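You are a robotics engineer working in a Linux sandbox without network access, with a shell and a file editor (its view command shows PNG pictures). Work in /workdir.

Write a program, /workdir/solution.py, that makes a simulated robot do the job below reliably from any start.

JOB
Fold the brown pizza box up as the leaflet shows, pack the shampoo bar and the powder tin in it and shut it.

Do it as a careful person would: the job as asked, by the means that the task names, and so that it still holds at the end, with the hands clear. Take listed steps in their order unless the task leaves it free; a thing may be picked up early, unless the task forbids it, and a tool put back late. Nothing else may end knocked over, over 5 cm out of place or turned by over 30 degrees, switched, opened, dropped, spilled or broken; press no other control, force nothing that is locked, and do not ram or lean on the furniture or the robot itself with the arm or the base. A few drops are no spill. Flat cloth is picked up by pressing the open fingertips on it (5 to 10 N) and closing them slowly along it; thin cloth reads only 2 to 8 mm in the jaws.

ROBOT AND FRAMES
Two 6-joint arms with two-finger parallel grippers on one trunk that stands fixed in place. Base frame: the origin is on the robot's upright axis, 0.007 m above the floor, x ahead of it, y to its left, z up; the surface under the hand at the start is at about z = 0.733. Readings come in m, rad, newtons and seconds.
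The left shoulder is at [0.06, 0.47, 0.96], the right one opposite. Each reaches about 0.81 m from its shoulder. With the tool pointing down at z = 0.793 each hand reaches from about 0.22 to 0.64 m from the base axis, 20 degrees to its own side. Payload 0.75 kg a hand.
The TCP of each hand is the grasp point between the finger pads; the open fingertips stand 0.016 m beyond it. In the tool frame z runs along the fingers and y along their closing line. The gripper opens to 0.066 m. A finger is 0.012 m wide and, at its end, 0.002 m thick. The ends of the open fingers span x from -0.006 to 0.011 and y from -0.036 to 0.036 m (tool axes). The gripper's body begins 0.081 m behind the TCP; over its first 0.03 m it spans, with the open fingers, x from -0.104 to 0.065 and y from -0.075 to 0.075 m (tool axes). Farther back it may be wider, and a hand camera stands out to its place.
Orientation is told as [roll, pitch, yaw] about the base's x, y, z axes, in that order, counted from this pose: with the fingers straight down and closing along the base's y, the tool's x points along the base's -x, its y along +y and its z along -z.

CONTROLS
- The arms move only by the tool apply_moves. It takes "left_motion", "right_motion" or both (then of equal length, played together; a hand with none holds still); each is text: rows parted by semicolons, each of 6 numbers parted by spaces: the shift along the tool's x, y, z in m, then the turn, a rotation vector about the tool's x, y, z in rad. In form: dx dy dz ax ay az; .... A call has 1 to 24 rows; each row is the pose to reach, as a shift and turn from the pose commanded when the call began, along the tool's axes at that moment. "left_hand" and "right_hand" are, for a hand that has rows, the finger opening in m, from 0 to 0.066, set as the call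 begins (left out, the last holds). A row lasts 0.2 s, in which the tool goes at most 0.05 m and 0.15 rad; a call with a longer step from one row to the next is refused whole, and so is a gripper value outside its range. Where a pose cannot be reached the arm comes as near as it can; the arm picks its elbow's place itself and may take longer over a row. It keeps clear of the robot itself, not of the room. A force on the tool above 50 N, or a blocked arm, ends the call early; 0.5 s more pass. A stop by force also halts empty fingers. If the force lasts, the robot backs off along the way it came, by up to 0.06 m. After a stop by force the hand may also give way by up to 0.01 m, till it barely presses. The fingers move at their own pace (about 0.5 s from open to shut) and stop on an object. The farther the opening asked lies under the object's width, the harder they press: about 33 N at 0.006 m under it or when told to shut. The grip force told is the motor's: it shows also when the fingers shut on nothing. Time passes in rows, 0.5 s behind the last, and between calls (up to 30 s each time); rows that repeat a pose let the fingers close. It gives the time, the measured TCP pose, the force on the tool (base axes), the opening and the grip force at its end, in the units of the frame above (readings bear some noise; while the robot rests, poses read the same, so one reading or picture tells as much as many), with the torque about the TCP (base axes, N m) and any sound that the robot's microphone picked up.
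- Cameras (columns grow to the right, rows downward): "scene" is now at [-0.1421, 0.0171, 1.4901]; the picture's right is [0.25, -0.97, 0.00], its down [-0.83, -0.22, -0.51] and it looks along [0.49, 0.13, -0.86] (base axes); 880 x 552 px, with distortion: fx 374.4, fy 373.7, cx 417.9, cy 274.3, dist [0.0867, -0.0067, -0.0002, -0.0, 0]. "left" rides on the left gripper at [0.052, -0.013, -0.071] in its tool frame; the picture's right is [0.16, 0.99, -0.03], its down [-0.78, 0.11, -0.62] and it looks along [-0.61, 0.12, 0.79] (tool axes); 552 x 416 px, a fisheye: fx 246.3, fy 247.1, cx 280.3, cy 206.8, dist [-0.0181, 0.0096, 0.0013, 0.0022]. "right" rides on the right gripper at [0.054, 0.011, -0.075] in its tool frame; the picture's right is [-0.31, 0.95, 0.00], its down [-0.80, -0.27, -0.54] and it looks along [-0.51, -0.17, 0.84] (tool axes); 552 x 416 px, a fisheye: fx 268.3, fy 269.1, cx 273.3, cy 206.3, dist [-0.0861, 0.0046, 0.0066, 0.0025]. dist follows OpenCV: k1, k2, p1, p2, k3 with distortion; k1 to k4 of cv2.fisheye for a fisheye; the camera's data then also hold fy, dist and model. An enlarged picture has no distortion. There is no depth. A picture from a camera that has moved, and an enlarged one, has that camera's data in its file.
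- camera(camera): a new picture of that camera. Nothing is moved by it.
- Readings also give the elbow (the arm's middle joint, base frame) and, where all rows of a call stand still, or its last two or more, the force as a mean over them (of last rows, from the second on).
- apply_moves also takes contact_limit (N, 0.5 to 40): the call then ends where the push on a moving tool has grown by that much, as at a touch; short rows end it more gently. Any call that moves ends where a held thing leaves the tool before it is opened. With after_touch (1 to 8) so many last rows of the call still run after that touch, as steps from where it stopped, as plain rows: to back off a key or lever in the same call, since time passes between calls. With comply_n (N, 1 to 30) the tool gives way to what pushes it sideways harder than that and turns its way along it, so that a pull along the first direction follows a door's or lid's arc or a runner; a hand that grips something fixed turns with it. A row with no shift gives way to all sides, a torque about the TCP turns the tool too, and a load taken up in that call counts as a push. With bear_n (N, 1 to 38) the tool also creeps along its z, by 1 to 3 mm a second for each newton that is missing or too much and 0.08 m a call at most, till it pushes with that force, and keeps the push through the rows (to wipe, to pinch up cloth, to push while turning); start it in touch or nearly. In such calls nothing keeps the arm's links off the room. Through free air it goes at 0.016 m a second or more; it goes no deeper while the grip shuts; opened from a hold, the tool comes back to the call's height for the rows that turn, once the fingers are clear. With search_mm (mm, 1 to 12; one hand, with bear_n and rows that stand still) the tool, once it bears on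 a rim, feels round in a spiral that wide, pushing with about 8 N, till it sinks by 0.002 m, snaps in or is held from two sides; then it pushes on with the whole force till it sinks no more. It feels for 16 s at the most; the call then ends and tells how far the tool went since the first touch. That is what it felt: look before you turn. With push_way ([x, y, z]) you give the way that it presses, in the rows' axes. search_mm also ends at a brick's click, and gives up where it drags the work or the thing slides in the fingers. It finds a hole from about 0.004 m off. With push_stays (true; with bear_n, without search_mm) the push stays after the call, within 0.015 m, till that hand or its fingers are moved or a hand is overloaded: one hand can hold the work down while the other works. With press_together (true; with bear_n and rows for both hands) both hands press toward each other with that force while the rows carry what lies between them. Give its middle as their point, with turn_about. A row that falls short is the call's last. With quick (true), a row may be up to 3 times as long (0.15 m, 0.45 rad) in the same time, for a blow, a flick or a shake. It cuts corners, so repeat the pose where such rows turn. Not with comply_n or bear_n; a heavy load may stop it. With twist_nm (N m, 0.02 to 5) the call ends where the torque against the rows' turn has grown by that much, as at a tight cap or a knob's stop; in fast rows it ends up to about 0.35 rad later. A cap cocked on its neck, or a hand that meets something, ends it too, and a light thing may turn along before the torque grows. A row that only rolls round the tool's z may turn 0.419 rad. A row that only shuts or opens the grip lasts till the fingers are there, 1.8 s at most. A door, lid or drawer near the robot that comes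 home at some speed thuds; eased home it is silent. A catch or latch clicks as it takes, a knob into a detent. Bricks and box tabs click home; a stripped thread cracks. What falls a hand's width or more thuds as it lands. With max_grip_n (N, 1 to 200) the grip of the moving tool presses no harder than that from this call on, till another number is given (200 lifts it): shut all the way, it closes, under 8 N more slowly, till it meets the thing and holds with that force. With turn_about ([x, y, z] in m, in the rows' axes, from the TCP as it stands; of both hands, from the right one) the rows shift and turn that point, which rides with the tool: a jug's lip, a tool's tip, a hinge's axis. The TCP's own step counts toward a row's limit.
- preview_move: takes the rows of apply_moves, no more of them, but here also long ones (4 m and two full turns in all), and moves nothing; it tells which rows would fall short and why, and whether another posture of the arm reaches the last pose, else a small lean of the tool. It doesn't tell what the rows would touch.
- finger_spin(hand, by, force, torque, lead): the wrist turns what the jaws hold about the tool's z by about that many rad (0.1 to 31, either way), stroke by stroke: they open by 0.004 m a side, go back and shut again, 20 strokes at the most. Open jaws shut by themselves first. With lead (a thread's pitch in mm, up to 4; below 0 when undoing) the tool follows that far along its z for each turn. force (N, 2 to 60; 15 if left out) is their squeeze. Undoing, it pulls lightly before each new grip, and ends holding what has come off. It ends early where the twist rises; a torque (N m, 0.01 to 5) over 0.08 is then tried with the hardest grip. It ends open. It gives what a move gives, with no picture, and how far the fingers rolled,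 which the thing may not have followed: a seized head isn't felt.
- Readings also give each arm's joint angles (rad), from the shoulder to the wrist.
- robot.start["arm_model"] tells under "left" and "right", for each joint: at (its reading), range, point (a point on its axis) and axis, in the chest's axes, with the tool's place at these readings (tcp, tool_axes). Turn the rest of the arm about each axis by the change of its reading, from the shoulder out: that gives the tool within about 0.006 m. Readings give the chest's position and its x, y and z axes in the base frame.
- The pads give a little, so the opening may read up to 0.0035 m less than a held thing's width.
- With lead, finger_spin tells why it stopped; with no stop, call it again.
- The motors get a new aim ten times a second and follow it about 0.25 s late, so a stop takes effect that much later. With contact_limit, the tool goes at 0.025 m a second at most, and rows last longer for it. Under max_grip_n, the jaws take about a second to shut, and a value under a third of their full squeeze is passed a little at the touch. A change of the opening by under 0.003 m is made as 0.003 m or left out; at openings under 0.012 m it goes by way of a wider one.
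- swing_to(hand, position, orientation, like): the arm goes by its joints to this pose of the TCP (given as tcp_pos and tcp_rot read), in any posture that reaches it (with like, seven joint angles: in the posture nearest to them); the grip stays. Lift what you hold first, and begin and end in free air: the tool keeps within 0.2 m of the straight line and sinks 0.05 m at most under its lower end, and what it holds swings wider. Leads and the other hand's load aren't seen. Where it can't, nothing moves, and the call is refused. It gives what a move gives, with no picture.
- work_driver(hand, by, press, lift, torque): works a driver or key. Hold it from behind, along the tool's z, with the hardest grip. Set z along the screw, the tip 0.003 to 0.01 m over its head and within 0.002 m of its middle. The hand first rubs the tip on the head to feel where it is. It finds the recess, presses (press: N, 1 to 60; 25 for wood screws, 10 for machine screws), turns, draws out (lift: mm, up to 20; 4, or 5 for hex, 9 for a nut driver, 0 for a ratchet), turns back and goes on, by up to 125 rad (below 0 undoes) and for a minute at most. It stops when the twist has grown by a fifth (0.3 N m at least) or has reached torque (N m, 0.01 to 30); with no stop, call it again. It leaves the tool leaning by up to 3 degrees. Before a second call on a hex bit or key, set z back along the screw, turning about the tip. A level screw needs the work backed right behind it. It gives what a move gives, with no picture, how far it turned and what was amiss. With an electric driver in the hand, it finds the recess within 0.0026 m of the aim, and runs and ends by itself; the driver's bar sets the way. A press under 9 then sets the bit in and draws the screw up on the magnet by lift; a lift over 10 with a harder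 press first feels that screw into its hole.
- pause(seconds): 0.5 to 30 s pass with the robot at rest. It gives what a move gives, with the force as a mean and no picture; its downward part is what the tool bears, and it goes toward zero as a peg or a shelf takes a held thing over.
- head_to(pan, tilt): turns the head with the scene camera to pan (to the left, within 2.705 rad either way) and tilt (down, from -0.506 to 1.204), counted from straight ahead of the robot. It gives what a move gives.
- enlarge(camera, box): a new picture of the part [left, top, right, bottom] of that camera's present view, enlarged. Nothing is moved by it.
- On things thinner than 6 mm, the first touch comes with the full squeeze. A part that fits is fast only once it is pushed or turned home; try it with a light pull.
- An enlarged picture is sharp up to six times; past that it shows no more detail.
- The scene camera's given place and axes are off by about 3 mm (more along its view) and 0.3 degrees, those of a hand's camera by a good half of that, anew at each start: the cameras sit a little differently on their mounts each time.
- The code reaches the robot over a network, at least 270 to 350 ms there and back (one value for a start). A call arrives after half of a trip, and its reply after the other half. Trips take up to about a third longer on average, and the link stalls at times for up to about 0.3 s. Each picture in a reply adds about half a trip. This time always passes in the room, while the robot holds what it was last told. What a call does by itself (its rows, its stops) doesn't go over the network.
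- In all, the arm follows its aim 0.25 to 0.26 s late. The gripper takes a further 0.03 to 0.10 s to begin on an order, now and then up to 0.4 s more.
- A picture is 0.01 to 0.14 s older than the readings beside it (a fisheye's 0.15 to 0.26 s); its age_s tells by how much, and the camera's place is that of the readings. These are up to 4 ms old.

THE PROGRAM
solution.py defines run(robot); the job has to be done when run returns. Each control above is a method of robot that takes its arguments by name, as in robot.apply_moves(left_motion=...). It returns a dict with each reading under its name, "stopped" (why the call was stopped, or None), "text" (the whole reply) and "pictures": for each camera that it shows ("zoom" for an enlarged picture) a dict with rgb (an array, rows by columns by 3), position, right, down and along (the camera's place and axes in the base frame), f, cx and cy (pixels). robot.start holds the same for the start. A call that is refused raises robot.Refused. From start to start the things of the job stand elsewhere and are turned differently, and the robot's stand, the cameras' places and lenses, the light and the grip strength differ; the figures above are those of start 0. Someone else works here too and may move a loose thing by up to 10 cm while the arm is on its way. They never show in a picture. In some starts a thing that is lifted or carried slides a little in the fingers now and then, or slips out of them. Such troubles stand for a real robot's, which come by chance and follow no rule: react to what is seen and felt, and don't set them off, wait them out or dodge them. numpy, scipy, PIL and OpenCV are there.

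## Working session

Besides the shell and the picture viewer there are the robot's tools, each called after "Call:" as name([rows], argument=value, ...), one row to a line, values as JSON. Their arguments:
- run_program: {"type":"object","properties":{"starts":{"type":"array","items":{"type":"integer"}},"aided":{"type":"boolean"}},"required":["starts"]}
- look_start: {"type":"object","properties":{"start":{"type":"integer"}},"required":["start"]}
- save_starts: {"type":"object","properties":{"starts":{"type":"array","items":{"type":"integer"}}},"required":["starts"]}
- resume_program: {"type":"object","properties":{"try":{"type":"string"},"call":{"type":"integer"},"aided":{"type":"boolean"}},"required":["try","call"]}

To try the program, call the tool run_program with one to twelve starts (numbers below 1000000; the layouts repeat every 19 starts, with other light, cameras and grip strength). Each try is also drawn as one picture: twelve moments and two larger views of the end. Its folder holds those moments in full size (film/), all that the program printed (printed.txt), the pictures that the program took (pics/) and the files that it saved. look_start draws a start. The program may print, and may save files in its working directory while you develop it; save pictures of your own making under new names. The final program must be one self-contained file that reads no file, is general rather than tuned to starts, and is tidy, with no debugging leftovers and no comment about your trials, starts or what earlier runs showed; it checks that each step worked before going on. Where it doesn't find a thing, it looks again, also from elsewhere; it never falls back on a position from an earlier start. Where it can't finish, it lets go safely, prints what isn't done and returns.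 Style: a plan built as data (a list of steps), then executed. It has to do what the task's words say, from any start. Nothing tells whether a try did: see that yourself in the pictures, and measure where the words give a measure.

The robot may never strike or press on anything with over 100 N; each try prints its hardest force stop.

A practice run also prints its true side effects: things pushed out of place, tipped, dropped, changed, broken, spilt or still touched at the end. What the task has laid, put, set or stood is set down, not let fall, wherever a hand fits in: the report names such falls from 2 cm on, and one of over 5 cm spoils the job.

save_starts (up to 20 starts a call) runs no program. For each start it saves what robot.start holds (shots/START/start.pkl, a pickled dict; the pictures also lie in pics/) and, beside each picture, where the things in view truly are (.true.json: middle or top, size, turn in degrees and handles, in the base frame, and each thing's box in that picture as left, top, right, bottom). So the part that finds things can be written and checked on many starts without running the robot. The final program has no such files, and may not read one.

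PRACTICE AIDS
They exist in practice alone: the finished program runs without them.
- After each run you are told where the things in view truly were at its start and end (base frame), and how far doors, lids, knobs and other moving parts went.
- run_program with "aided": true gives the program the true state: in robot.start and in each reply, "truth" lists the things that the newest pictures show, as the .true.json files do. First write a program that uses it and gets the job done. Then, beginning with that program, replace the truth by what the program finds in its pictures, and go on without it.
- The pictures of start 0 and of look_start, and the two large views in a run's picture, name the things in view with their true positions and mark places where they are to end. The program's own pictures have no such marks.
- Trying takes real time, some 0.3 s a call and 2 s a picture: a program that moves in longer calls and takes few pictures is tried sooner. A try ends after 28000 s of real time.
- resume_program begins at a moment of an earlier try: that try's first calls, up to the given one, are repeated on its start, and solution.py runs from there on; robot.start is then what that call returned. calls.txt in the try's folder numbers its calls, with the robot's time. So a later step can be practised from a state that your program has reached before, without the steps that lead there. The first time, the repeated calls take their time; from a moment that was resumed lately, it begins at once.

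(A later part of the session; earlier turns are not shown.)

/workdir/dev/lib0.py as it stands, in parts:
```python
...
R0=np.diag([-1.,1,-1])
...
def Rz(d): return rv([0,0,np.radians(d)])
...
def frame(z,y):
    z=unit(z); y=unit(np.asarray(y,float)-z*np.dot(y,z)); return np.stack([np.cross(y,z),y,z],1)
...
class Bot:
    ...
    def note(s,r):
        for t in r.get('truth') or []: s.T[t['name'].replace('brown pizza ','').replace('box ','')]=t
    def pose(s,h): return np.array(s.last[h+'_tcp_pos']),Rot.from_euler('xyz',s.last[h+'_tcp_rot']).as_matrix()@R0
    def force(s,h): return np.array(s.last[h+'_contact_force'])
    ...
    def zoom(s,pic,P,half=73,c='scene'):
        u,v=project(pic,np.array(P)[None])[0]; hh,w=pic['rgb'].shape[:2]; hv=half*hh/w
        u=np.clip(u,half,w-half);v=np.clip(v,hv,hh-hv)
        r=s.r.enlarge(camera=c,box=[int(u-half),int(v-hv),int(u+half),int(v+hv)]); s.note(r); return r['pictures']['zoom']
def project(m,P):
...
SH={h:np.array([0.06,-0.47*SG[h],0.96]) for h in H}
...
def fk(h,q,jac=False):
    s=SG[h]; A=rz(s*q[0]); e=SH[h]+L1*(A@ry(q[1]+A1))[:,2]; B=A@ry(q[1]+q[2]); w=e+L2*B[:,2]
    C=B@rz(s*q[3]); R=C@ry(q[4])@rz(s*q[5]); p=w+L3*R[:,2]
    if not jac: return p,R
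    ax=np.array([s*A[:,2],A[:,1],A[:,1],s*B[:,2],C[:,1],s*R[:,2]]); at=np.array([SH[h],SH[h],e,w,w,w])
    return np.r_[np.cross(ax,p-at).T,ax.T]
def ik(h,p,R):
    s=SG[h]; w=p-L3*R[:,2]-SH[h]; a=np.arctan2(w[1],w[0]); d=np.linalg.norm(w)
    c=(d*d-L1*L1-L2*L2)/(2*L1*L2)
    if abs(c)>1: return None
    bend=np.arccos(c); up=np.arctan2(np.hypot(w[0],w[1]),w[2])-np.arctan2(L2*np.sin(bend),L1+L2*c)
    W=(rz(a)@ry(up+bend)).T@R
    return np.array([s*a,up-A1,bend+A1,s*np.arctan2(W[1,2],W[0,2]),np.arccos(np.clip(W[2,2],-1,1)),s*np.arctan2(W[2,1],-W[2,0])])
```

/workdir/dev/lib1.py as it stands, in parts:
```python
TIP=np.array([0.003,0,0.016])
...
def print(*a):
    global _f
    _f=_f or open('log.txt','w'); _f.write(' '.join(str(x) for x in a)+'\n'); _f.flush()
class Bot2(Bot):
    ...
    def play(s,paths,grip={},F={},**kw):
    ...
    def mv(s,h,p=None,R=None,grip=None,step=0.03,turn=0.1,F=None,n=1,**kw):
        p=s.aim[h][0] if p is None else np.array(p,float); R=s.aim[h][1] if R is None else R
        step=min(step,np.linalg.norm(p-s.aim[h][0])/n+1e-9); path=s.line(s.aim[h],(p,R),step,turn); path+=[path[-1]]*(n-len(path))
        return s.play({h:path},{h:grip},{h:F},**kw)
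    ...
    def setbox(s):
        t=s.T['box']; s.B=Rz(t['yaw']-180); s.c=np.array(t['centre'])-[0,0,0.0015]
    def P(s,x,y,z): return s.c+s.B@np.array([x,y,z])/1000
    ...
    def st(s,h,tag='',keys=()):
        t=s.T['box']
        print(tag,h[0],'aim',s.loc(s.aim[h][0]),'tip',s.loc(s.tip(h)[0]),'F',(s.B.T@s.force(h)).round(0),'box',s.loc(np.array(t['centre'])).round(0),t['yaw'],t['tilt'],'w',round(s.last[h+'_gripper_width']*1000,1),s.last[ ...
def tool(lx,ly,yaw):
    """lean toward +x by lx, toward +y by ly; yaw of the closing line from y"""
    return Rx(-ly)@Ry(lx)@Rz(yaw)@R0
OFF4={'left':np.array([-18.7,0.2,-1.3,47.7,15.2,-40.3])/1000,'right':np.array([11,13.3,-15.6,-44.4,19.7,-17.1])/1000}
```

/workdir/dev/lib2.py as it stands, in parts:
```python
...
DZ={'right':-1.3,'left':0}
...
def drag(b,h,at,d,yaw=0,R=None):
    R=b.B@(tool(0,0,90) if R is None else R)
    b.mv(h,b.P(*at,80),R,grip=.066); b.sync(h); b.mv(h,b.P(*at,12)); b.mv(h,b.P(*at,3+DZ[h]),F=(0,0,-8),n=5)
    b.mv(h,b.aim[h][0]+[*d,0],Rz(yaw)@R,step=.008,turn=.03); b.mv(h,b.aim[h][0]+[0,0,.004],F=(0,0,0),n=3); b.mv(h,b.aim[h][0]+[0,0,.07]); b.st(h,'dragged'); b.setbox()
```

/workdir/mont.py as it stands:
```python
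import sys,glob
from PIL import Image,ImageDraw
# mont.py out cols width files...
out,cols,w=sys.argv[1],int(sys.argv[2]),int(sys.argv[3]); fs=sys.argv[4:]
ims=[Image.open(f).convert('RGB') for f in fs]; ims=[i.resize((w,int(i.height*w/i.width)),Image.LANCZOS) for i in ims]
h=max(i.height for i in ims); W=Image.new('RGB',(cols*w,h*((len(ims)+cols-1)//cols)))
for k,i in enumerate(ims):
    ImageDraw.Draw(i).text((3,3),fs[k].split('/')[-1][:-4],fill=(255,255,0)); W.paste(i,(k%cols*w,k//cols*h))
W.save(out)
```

View /workdir/start0/pics/000_scene.png

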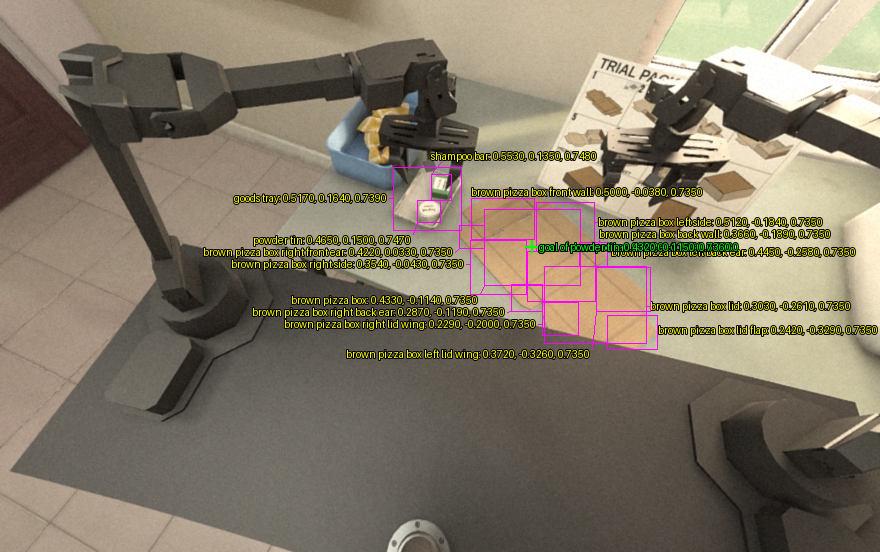

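```bash
cd /workdir && ls runs/010_start4 runs/010_start4/film runs/010_start4/pics runs/002_start6/pics v | head -120; cat runs/010_start4/log.txt | cut -c1-250
```

```text
runs/002_start6/pics:
000_left.json
000_left.png
000_right.json
000_right.png
000_scene.json
000_scene.png
002_scene.json
002_scene.png
003_zoom.json
003_zoom.png
004_zoom.json
004_zoom.png
005_zoom.json
005_zoom.png
006_zoom.json
006_zoom.png
007_zoom.json
007_zoom.png
008_zoom.json
008_zoom.png
009_zoom.json
009_zoom.png

runs/010_start4:
calls.txt
film
film.png
log.txt
pics
printed.txt
solution.py

runs/010_start4/film:
00_0s.png
01_11s.png
02_21s.png
03_33s.png
04_44s.png
05_56s.png
06_64s.png
07_75s.png
08_87s.png
09_99s.png
10_111s.png
11_122s.png

runs/010_start4/pics:
000_left.json
000_left.png
000_right.json
000_right.png
000_scene.json
000_scene.png
086_zoom.json
086_zoom.png

v:
a.jpg
a.png
b.png
c0.png
c1.png
c10.png
c11.png
c12.png
c13.png
c14.png
c15.png
c16.png
c17.png
c18.png
c19.png
c2.png
c20.png
c21.png
c22.png
c23.png
c24.png
c25.png
c26.png
c27.png
c28.png
c29.png
c3.png
c30.png
c31.png
c4.png
c5.png
c6.png
c7.png
c8.png
c9.png
sc0.jpg
sc12.jpg
sc18.jpg
sc6.jpg
(array([0.3061, 0.0988, 1.0194]), array([[-0.9984, -0.0194,  0.0528],
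       [-0.019 ,  0.9998,  0.008 ],
       [-0.053 ,  0.007 , -0.9986]]))
plate x .32-3k yaw90 every row is in reach
plate x .32-3k yaw0 every row is in reach
plate x .32-3k yaw180 every row is in reach
plate z .82-3k right hand would fall short: row 22, 23, 24 (row 22: the arm would meet the robot's body; short by 0.005 m and 0.0 rad; no clear posture reaches the last pose from here; it does with the tool turned by [-0.192, 0.192, 0.0] rad about th
hand y -.12+3k every row is in reach
close r aim [102.    0.    0.3] tip [104.    0.9   0.4] F [ 6.  4. 28.] box [2. 0. 2.] 175.0 0 w 52.6 15.3 [0.2, 0.0]
5.0 r aim [103.   -0.    2.3] tip [103.9   1.2   2.9] F [ 6.  6. 24.] box [2. 0. 2.] 175.0 0 w 52.4 14.6 [5.2, 0.0]
10.0 r aim [102.7   0.    4.4] tip [103.5   1.1   5.3] F [ 7.  7. 22.] box [1. 0. 2.] 174.0 0 w 52.2 14.3 [9.8, 0.0]
15.0 r aim [102.2  -0.    6.4] tip [102.5   0.7   7.2] F [ 9.  8. 22.] box [1. 0. 2.] 174.0 0 w 51.9 13.6 [15.0, 0.0]
20.0 r aim [101.6   0.    8.4] tip [101.3   0.6   9.6] F [ 7.  7. 23.] box [0. 0. 2.] 174.0 0 w 51.6 13.2 [19.9, 0.0]
25.0 r aim [100.8   0.   10.4] tip [100.3   0.6  11.6] F [ 6.  6. 23.] box [0. 0. 2.] 174.0 0 w 51.2 11.5 [25.1, 0.0]
30.0 r aim [99.8 -0.  12.2] tip [99.3  1.1 13.6] F [ 4.  6. 25.] box [0. 0. 2.] 174.0 0 w 50.8 12.5 [30.1, 0.0]
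35.0 r aim [98.7 -0.  14. ] tip [87.9 -2.8  3.1] F [-2. -0. 16.] box [ 7. -2.  2.] 173.0 0 w 0.0 5.5 [9.7, -0.0]
40.0 r aim [97.4  0.  15.7] tip [87.7 -2.7  3. ] F [-0.  1. 14.] box [ 7. -2.  2.] 173.0 0 w 0.0 5.3 [9.7, -0.0]
45.0 r aim [96.   0.  17.2] tip [88.4 -2.2  2.8] F [-3. -3. 22.] box [ 7. -2.  2.] 173.0 0 w 0.0 5.2 [9.2, -0.0]
50.0 r aim [94.5 -0.  18.6] tip [88.1 -1.8  2.8] F [-2. -2. 24.] box [ 7. -2.  2.] 173.0 0 w 0.0 5.5 [8.4, -0.0]
up r aim [109.5  -0.   58.7] tip [111.8   0.4  56.3] F [-5. -4.  1.] box [-6. -2.  2.] 175.0 0 w 65.8 0.0 [7.7, 0.2]
clamped r aim [81.5  0.  20.2] tip [83.1  0.9 17.6] F [ 6.  6. -3.] box [0. 0. 2.] 175.0 0 w 0.0 17.9 [7.7, 0.2]
100 r aim [78.   0.  19.9] tip [79.6  0.2 19.3] F [ 6.  5. -4.] box [0. 0. 2.] 175.0 0 w 0.0 17.9 [7.7, 0.2]
let go r aim [84.3 -0.  20. ] tip [86.2 -0.6 17.7] F [-6. -5.  3.] box [0. 0. 2.] 175.0 0 w 40.0 0.0 [7.7, 0.2]
110 r aim [74.7 -0.  19. ] tip [75.8  1.5 18.6] F [ 5.  6. -4.] box [0. 0. 2.] 175.0 0 w 0.0 18.0 [7.7, 0.2]
let go r aim [80.8 -0.  20.2] tip [82.   0.6 19. ] F [-5. -5.  2.] box [0. 0. 2.] 175.0 0 w 40.0 0.1 [7.7, 0.2]
up r aim [81.5  0.  90.2] tip [82.9  1.  89.1] F [ 0.  0. -4.] box [0. 0. 2.] 175.0 0 w 66.0 0.1 [7.7, 0.2]
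dragged r aim [49.8  4.4 75.7] tip [51.9  3.2 72.9] F [-1.  1. -4.] box [50. 10.  2.] 179.0 0 w 66.0 0.1 []
close r aim [-102.     0.     0.3] tip [-107.3   -0.3    1.9] F [-5. -2. 35.] box [-4.  1.  2.] 179.0 0 w 53.4 15.5 [7.7, 0.5]
5.0 r aim [-103.     0.     2.3] tip [-107.    -0.5    3.8] F [-8. -7. 34.] box [-4.  2.  2.] 179.0 0 w 53.2 15.1 [7.7, 5.0]
10.0 r aim [-102.7   -0.     4.4] tip [-106.2   -0.6    6.2] F [-10.  -9.  35.] box [-4.  2.  2.] 179.0 0 w 53.1 14.8 [7.7, 10.0]
15.0 r aim [-102.2   -0.     6.4] tip [-104.8    0.3    8. ] F [-9. -8. 35.] box [-3.  3.  2.] 179.0 0 w 52.8 14.0 [7.7, 14.8]
20.0 r aim [-101.6    0.     8.4] tip [-102.7    1.6    9.8] F [-10. -10.  37.] box [-1.  4.  2.] 179.0 0 w 52.4 13.2 [7.7, 19.7]
25.0 r aim [-100.8   -0.    10.4] tip [-101.     2.6   11.5] F [-11. -10.  36.] box [-0.  5.  2.] 179.0 0 w 52.0 12.7 [7.7, 24.3]
30.0 r aim [-99.8   0.   12.2] tip [-98.9   3.9  13.2] F [-10. -11.  36.] box [1. 7. 2.] 179.0 0 w 51.7 13.5 [7.7, 29.2]
35.0 r aim [-98.7   0.   14. ] tip [-95.5   6.2  14.6] F [-11.  -9.  38.] box [3. 9. 2.] 179.0 0 w 51.4 12.4 [7.7, 33.6]
40.0 r aim [-97.4  -0.   15.7] tip [-93.8   6.8  16.2] F [-12. -11.  40.] box [ 4. 10.  2.] 179.0 0 w 50.8 13.6 [7.7, 38.4]
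45.0 r aim [-96.   -0.   17.2] tip [-93.8   9.9  16.5] F [-13. -10.  39.] box [ 7. 11.  2.] 178.0 0 w 45.1 12.1 [7.7, 39.3]
50.0 r aim [-94.5  -0.   18.6] tip [-91.5  11.2  17.5] F [-13. -11.  40.] box [ 9. 13.  2.] 178.0 0 w 45.1 12.2 [7.7, 43.0]
up r aim [-109.5    0.    58.7] tip [-110.6    0.6   61.6] F [ 4.  5. -2.] box [7. 9. 2.] 179.0 0 w 66.0 0.0 [7.7, 19.0]
clamped r aim [-81.5   0.   20.2] tip [-82.   -0.4  21. ] F [-3. -4.  2.] box [32.  7.  2.] -178.0 0 w 0.0 18.2 [7.7, 15.0]
110 r aim [-74.7   0.   19. ] tip [-75.7   1.1  19.7] F [-5. -4.  2.] box [32.  7.  2.] -178.0 0 w 0.0 18.0 [7.7, 15.0]
let go r aim [-80.8   0.   20.2] tip [-81.9   2.4  20.5] F [ 5.  4. -3.] box [32.  7.  2.] -178.0 0 w 40.0 0.0 [7.7, 15.0]
up r aim [-81.5  -0.   90.2] tip [-81.4  -0.2  89.3] F [ 0.  1. -3.] box [0. 0. 2.] -178.0 0 w 66.0 0.1 [7.7, 15.0]
wait r aim [-81.5  -0.   90.2] tip [-81.4  -0.2  89.3] F [ 0.  1. -3.] box [0. 0. 2.] -178.0 0 w 66.0 0.1 [7.7, 15.0]
```

```bash
cd /workdir && python mont.py v/a.jpg 2 800 runs/002_start6/pics/00[3-8]_zoom.png
```

```text
(no output)
```

View /workdir/v/a.jpg

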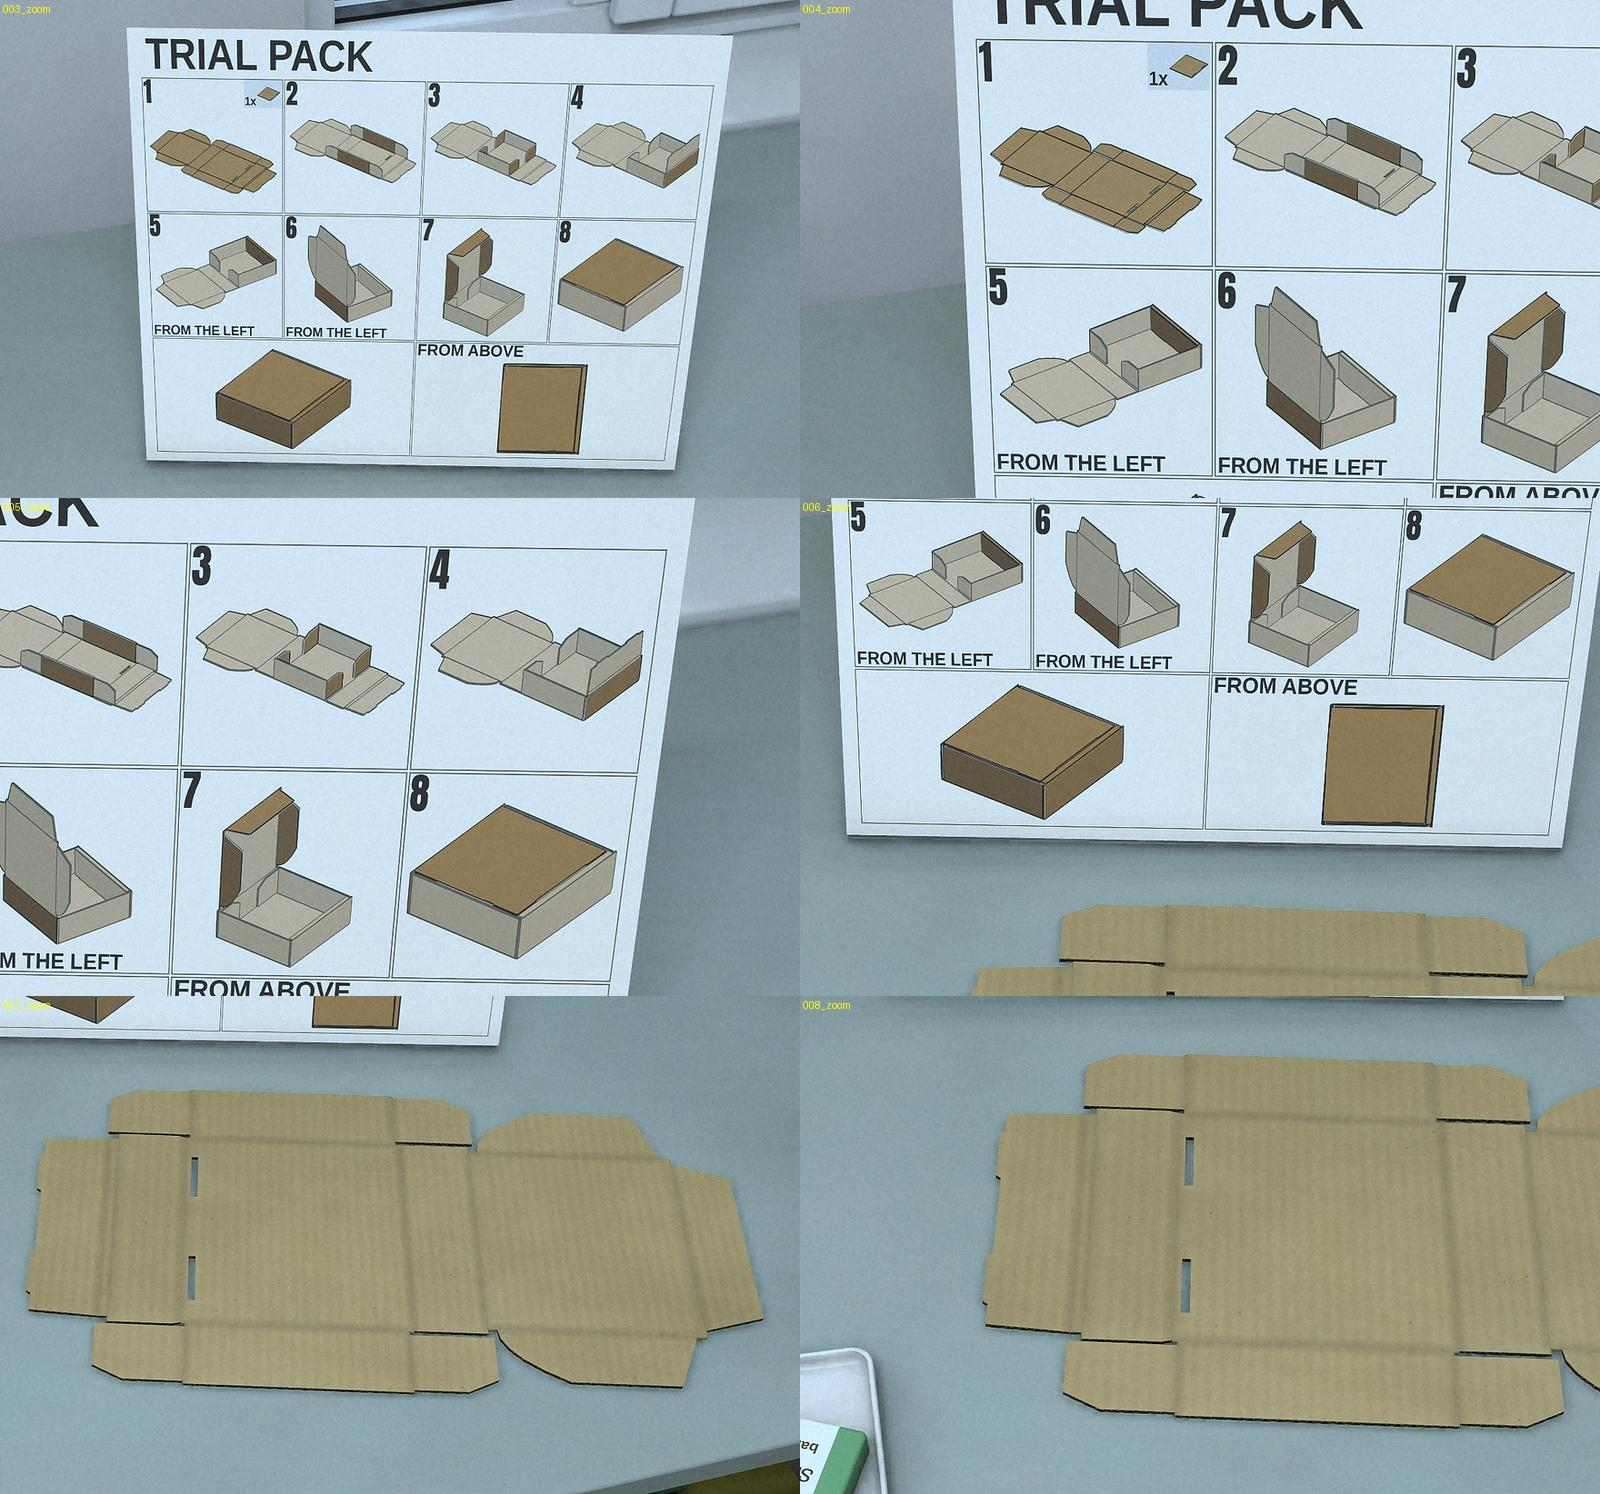

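View /workdir/runs/010_start4/film.png

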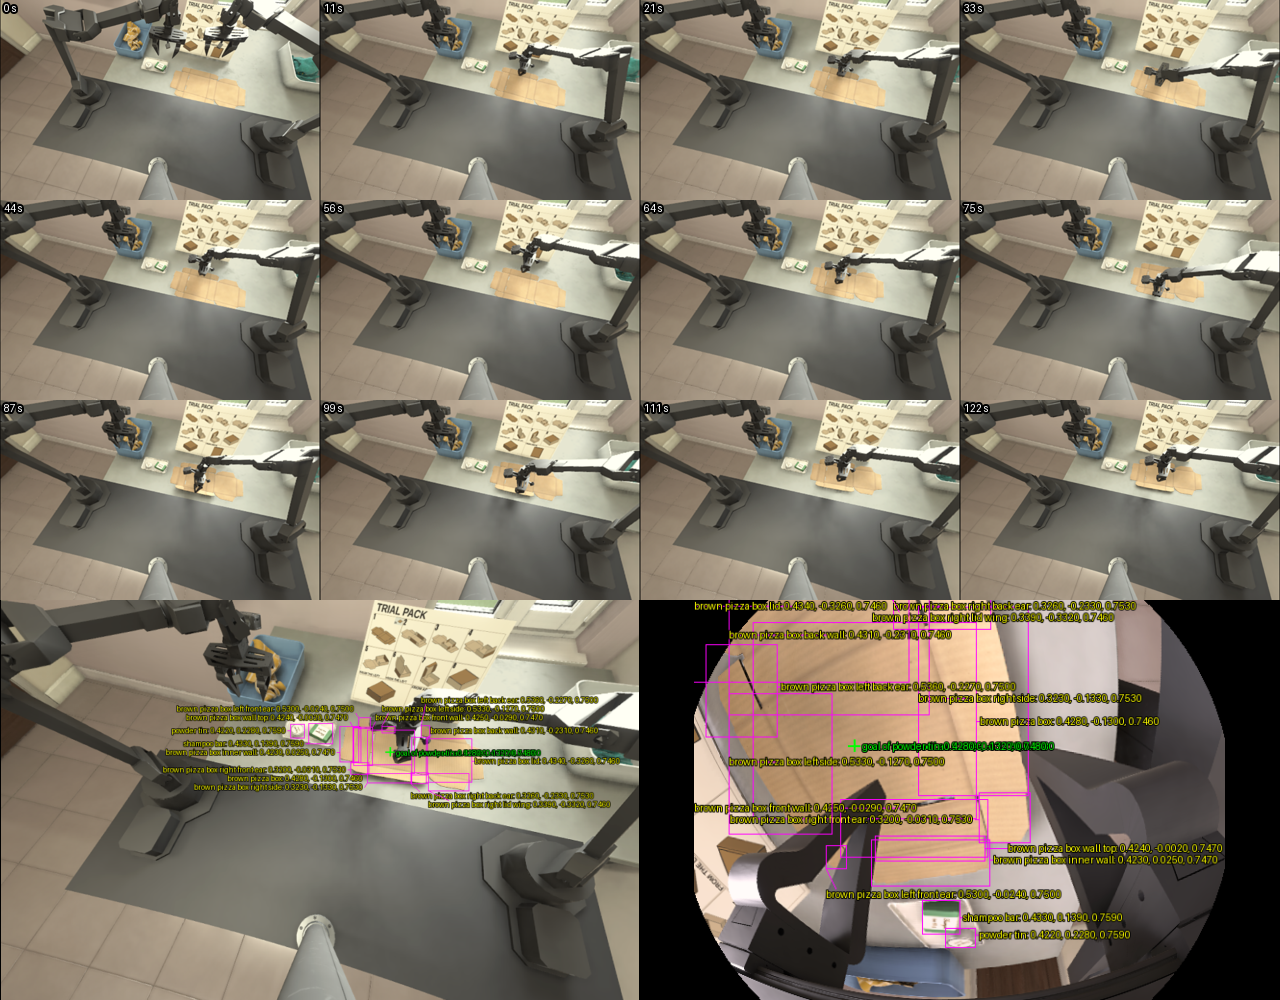

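```bash
cd /workdir && cat tab.py rect.py | head -60; python - <<'E'
import json
for t in json.load(open('shots/4/pics/000_scene.true.json')) if isinstance(json.load(open('shots/4/pics/000_scene.true.json')),list) else json.load(open('shots/4/pics/000_scene.true.json')).items(): print(str(t)[:330])
E
```

```text
import json,pickle,numpy as np
for i in range(19):
    T={}
    for c in ('scene','left','right'):
        for t in json.load(open(f'shots/{i}/pics/000_{c}.true.json'))['things']: T[t['name']]=t
    s=pickle.load(open(f'shots/{i}/start.pkl','rb'))
    b=T['brown pizza box']
    print(i,b['centre'],b['size'],b['yaw'],'bar',T['shampoo bar']['centre'],T['shampoo bar']['size'],T['shampoo bar']['yaw'],'tin',T['powder tin']['centre'],T['powder tin']['size'][::2],'cam',s['pictures']['scene']['position'].round(2),s['pictures']['scene']['f'])
    if i==0:
        print(list(T)); 
        for k in T:
            if 'front' in k or 'roll' in k: print(T[k])
import json,numpy as np,cv2
p='runs/002_start6/pics/'
a=np.radians(177.9);c=np.array([0.471,-0.109,0.7418])
R=np.array([[np.cos(a),-np.sin(a),0],[np.sin(a),np.cos(a),0],[0,0,1]])
s=3
Y,X=np.meshgrid(np.arange(-200*s,330*s)/s/1000,np.arange(-150*s,150*s)/s/1000)
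P=np.stack([X,Y,0*X],-1)@R.T+c
out=None
for n in ('008','009'):
    m=json.load(open(p+n+'_zoom.json'));im=cv2.imread(p+n+'_zoom.png')
    D=P-m['position'];z=D@m['along']
    u=(D@m['right'])/z*m['f']+m['cx'];v=(D@m['down'])/z*m['f']+m['cy']
    o=cv2.remap(im,u.astype('f'),v.astype('f'),cv2.INTER_CUBIC)
    if out is None: out=o
    else: out[:,280*s:]=o[:,280*s:]
for y in range(-200,330,20):
    cv2.line(out,((y+200)*s,0),((y+200)*s,8),(0,0,255));cv2.putText(out,str(y),((y+200)*s-12,22),0,.4,(0,0,255))
for x in range(-140,150,20):
    cv2.line(out,(0,(x+150)*s),(8,(x+150)*s),(0,0,255));cv2.putText(out,str(x),(10,(x+150)*s+4),0,.4,(0,0,255))
cv2.imwrite('v/a.png',out)
('time_s', 0.0)
('things', [{'name': 'brown pizza box', 'centre': [0.344, -0.149, 0.746], 'size': [0.163, 0.153, 0.003], 'yaw': 175.0, 'tilt': 0, 'foot_top_z': [0.745, 0.748], 'box': [504, 201, 579, 271]}, {'name': 'shampoo bar', 'centre': [0.433, 0.139, 0.759], 'size': [0.077, 0.052, 0.02], 'yaw': 73.0, 'tilt': 0, 'foot_top_z': [0.749, 0.769],
```

```bash
cd /workdir && cat > dev/lay.py <<'E'
import sys; sys.path.insert(0,'dev')
from lib0 import *
import json
ims=[]
for i in range(19):
    T={}
    for c in ('scene','left','right'):
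        for t in json.load(open(f'shots/{i}/pics/000_{c}.true.json'))['things']: T[t['name']]=t
    if i==0: print(list(T))
    s=pickle.load(open(f'shots/{i}/start.pkl','rb')); m=s['pictures']['scene']; z=T['brown pizza box']['centre'][2]
    k=300
    Y,X=np.meshgrid(0.55-np.arange(int(1.33*k))/k,0.85-np.arange(int(.8*k))/k)
    u=project(m,np.stack([X,Y,0*X+z],-1)).astype('f'); im=cv2.remap(m['rgb'][...,::-1].copy(),u[...,0],u[...,1],cv2.INTER_LINEAR)
    px=lambda p:(int((0.55-p[1])*k),int((0.85-p[0])*k))
    for h in H:
        for r in(.59,.76): cv2.circle(im,px(SH[h]),int(r*k),(255,0,0) if h=='left' else (0,0,255),1)
    for n,t in T.items():
        if 'size' in t and 'yaw' in t and (n=='brown pizza box' or 'pizza' not in n):
            c=np.array(t['centre']);R=Rz(t['yaw']);S=np.array(t['size'])/2
            cv2.polylines(im,[np.array([px(c+R@(S*[a,b,0])) for a,b in((1,1),(1,-1),(-1,-1),(-1,1))])],True,(0,255,255),1)
    cv2.putText(im,str(i),(3,15),0,.6,(0,255,0),2); ims.append(im)
ims.append(0*im)
cv2.imwrite('v/a.jpg',np.vstack([np.hstack(ims[j:j+4]) for j in range(0,20,4)]))
E
python dev/lay.py
```

```text
['brown pizza box', 'shampoo bar', 'brown pizza box inside', 'powder tin', 'brown pizza box back wall', 'brown pizza box lid', 'brown pizza box left back ear', 'brown pizza box right front ear', 'brown pizza box right back ear', 'brown pizza box left lid wing', 'brown pizza box right lid wing', 'brown pizza box right side', 'brown pizza box left side', 'brown pizza box lid flap', 'goods tray', 'brown pizza box front wall']
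```

View /workdir/v/a.jpg

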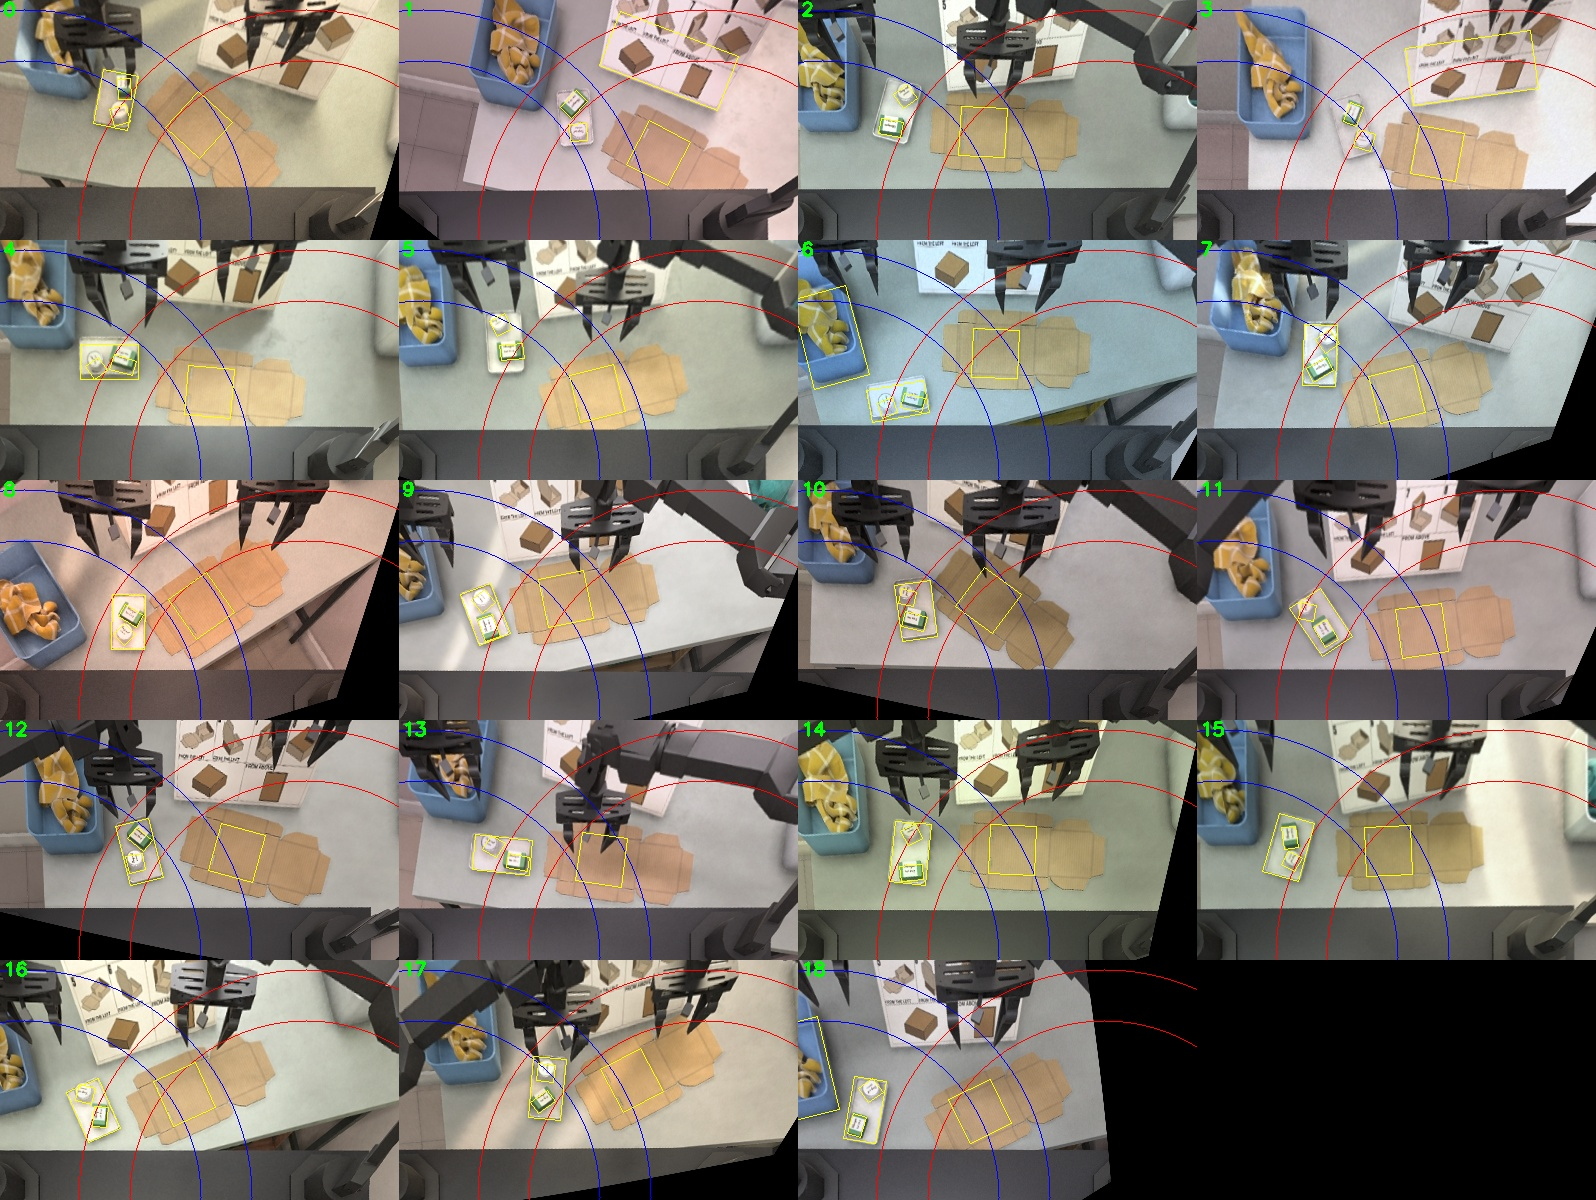

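```bash
cd /workdir && python - <<'E'
import pickle
s=pickle.load(open('shots/4/start.pkl','rb'))
m=s['arm_model']
for h in m:
    print(h,[(j['range']) for j in m[h]['joints']] if 'joints' in m[h] else m[h].keys())
print([k for k in s])
E
cat >> dev/lib2.py <<'E'

REC=[]
_send=Bot.send
def send(s,paths,grip={},**kw):
    ok=_send(s,paths,grip,**kw)
    for h in paths: REC.append((h,ik(h,*s.cmd[h]),ik(h,*s.pose(h)),s.force(h),np.array(s.last[h+'_moment'])))
    pickle.dump(REC,open('rec.pkl','wb'))
    return ok
Bot.send=send
def swing(b,h,p,R):
    q=ik(h,p-R@TIP,R); b.q[h]=q; b.bias[h]=np.zeros(6); b.F[h]=np.zeros(3); b.aim[h]=(np.array(p),R); q=q-b.off[h]-SAG; b.cmd[h]=fk(h,q)
    b.last=b.r.swing_to(hand=h,position=list(b.cmd[h][0]),orientation=list(Rot.from_matrix(b.cmd[h][1]@R0).as_euler('xyz')),like=list(np.insert(q,2,0))); b.note(b.last)
    print('swing',h,b.last['time_s'],((ik(h,*b.pose(h))-q-SAG)*1000).round(1),b.last['stopped'])
def ratchet(b,h,o,u,L,sign,k,goal,gap=4):
    o=np.array([*o,DZ[h]]);u=np.array([*u,0.]);n=np.array([0,0,1.]);K=[k]
    def inner(x,z,lean,w):
        l=np.radians(lean); d=np.cos(l)*u-np.sin(l)*n
        return b.P(*(o+x*u+z*n+d*w/2)),b.B@frame(-np.cos(l)*n-np.sin(l)*u,sign*d)
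    swing(b,h,*inner(-gap-2,70,3,60))
    for i in range(6):
        b.setbox(); a0=b.T[k]['now']; w=gap+L*np.cos(np.radians(a0)); w0=max(20,min(66,w+8)); l0=3 if a0<20 else 0
        N,F=(16,28) if a0<4 else (12,18) if a0<20 else (10,10)
        b.mv(h,*inner(-gap-2,12,l0,w0),grip=w0/1000,max_grip_n=200,n=2); b.mv(h,*inner(-gap-2,3,l0,w0),step=.003)
        b.mv(h,F=(0,0,-F),n=3)
        b.mv(h,*inner(-gap-2,3,l0,w+2 if a0<55 else 5),grip=0.0,max_grip_n=N,n=6); b.st(h,'close',K)
        w=b.last[h+'_gripper_width']*1000
        if w<12: break
        top=25 if a0<4 else 45
        for seg in np.array_split(np.arange(0,top+1,1.5),1 if a0<4 else 3):
            b.play({h:[inner(-gap,3,l0-a,w) for a in seg]}); b.st(h,seg[-1],K)
        b.mv(h,*inner(-gap,4,l0-top+12,w),F=(0,0,0),n=4)
        b.mv(h,*inner(-gap,15,0,min(66,w+8)),grip=min(66,w+8)/1000,max_grip_n=200,n=4); b.st(h,'up',K)
    b.mv(h,*inner(-1.5,4,0,3),F=(0,0,-2),grip=0.0,max_grip_n=200,n=4); b.st(h,'shut',K)
    for top in goal:
        b.mv(h,*inner(-1.5,5,0,3),grip=0.0,n=4)
        b.mv(h,*inner(-1.5,5,-top,3),turn=.04); b.st(h,top,K)
        b.mv(h,*inner(-1.5,5,0,3),F=(0,0,0),turn=.06); b.mv(h,*inner(-15,8,0,30),grip=.03,n=3); b.st(h,'let go',K); b.setbox()
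    b.mv(h,*inner(-15,75,0,30)); b.st(h,'done',K)
E
cat > dev/e7.py <<'E'
def run(robot):
    b=Bot2(robot,OFF4); b.setbox(); P=b.P; h='right'
    swing(b,'left',np.array([.3,.3,.98]),R0)
    swing(b,h,P(0,0,80),b.B@tool(0,0,90))
    drag(b,h,(0,0),(.035,0),5)
    ratchet(b,h,(81.5,0),(1,0),48.1,-1,'left side',(15,25))
    ratchet(b,h,(-81.5,0),(-1,0),48.1,1,'right side',(20,30))
    b.zoom(b.sc,P(0,0,30),110)
E
cat > mk.sh <<'E'
cd /workdir; cat dev/lib0.py dev/lib1.py dev/lib2.py dev/$1.py > solution.py
E
chmod +x mk.sh; ./mk.sh e7
```

```text
left dict_keys(['at', 'range', 'point', 'axis', 'slides', 'tcp', 'tool_axes'])
right dict_keys(['at', 'range', 'point', 'axis', 'slides', 'tcp', 'tool_axes'])
['stopped', 'text', 'time_s', 'left_tcp_pos', 'left_tcp_rot', 'left_contact_force', 'left_moment', 'left_gripper_width', 'left_gripper_force', 'left_joint angles', 'left_elbow', 'right_tcp_pos', 'right_tcp_rot', 'right_contact_force', 'right_moment', 'right_gripper_width', 'right_gripper_force', 'right_joint angles', 'right_elbow', 'chest position', 'chest axes', 'head pan, tilt', 'pictures', 'arm_model']
```

Call:
run_program(starts=[4], aided=true)

```text
start 4: the program ran to its end; ended at 223 s after 111 calls; force stops 0; side effects: none; picture: runs/011_start4/film.png
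truly, at the start (base frame, m): brown pizza box middle [0.344, -0.149, 0.746], turned 175.0 degrees; shampoo bar middle [0.433, 0.139, 0.759], turned 73.0 degrees; brown pizza box inside top [0.344, -0.151, 0.748], turned 175.0 degrees; powder tin middle [0.422, 0.228, 0.759], turned 35.0 degrees; brown pizza box right side middle [0.239, -0.14, 0.746], turned to -0.0 degrees (shut 90.0, open 0.0); brown pizza box front wall middle [0.353, -0.049, 0.746], turned to -0.0 degrees (shut 90.0, open 0.0); brown pizza box inner wall middle [0.358, 0.005, 0.746], turned to 0.0 degrees (shut 90.0, open 0.0); brown pizza box back wall middle [0.335, -0.25, 0.746], turned to -0.0 degrees (shut 90.0, open 0.0); brown pizza box right front ear middle [0.248, -0.038, 0.746], turned to -0.0 degrees (shut 90.0, open 0.0); brown pizza box wall top middle [0.356, -0.022, 0.746], turned to -0.0 degrees (shut 90.0, open 0.0); brown pizza box left side middle [0.449, -0.159, 0.746], turned to -0.0 degrees (shut 90.0, open 0.0); brown pizza box right back ear middle [0.23, -0.24, 0.746], turned to 0.0 degrees (shut 90.0, open 0.0); brown pizza box left front ear middle [0.458, -0.057, 0.746], turned to -0.0 degrees (shut 90.0, open 0.0); brown pizza box left back ear middle [0.44, -0.259, 0.746], turned to 0.0 degrees (shut 90.0, open 0.0); goods tray middle [0.444, 0.186, 0.751], turned 0.0 degrees; brown pizza box lid middle [0.326, -0.345, 0.746], turned to 0.0 degrees (shut 90.0, open 0.0)
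truly, at the end (base frame, m): brown pizza box middle [0.506, -0.095, 0.746], turned 179.0 degrees; shampoo bar middle [0.433, 0.139, 0.759], turned 73.0 degrees; brown pizza box inside top [0.506, -0.097, 0.748], turned 179.0 degrees; powder tin middle [0.422, 0.228, 0.759], turned 35.0 degrees; brown pizza box right side middle [0.4, -0.093, 0.746], turned to -0.0 degrees (shut 90.0, open 0.0); brown pizza box right front ear middle [0.402, 0.01, 0.747], turned to 0.2 degrees (shut 90.0, open 0.0); brown pizza box right back ear middle [0.398, -0.193, 0.747], turned to 0.4 degrees (shut 90.0, open 0.0); brown pizza box front wall middle [0.508, 0.006, 0.746], turned to 0.0 degrees (shut 90.0, open 0.0); brown pizza box back wall middle [0.503, -0.196, 0.746], turned to -0.0 degrees (shut 90.0, open 0.0); brown pizza box wall top middle [0.508, 0.033, 0.746], turned to -0.0 degrees (shut 90.0, open 0.0); brown pizza box left side middle [0.597, -0.097, 0.768], turned to 65.6 degrees (shut 90.0, open 0.0); brown pizza box inner wall middle [0.509, 0.06, 0.746], turned to 0.0 degrees (shut 90.0, open 0.0); brown pizza box left front ear middle [0.599, 0.005, 0.768], turned to -0.0 degrees (shut 90.0, open 0.0); brown pizza box left back ear middle [0.595, -0.197, 0.768], turned to 0.1 degrees (shut 90.0, open 0.0); brown pizza box right lid wing middle [0.406, -0.292, 0.746], turned to 0.1 degrees (shut 90.0, open 0.0); brown pizza box lid middle [0.501, -0.291, 0.746], turned to 0.0 degrees (shut 90.0, open 0.0)
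truly, parts that move: brown pizza box right side turns from 90 (shut) to 0 (open) degrees: -0 at the start, -0 to 1.4 on the way, -0 at the end; brown pizza box front wall turns from 90 (shut) to 0 (open) degrees: -0 at the start, -0 to 0.4 on the way, 0 at the end; brown pizza box inner wall turns from 90 (shut) to 0 (open) degrees: 0 at the start, 0 to 0 on the way, 0 at the end; brown pizza box back wall turns from 90 (shut) to 0 (open) degrees: -0 at the start, -0.3 to 0.5 on the way, -0 at the end; brown pizza box right front ear turns from 90 (shut) to 0 (open) degrees: -0 at the start, -0 to 0.5 on the way, 0.2 at the end; brown pizza box wall top turns from 90 (shut) to 0 (open) degrees: -0 at the start, -0 to -0 on the way, -0 at the end; brown pizza box left side turns from 90 (shut) to 0 (open) degrees: -0 at the start, -0 to 119.5 on the way, 65.6 at the end; brown pizza box right back ear turns from 90 (shut) to 0 (open) degrees: 0 at the start, 0 to 0.4 on the way, 0.4 at the end
```

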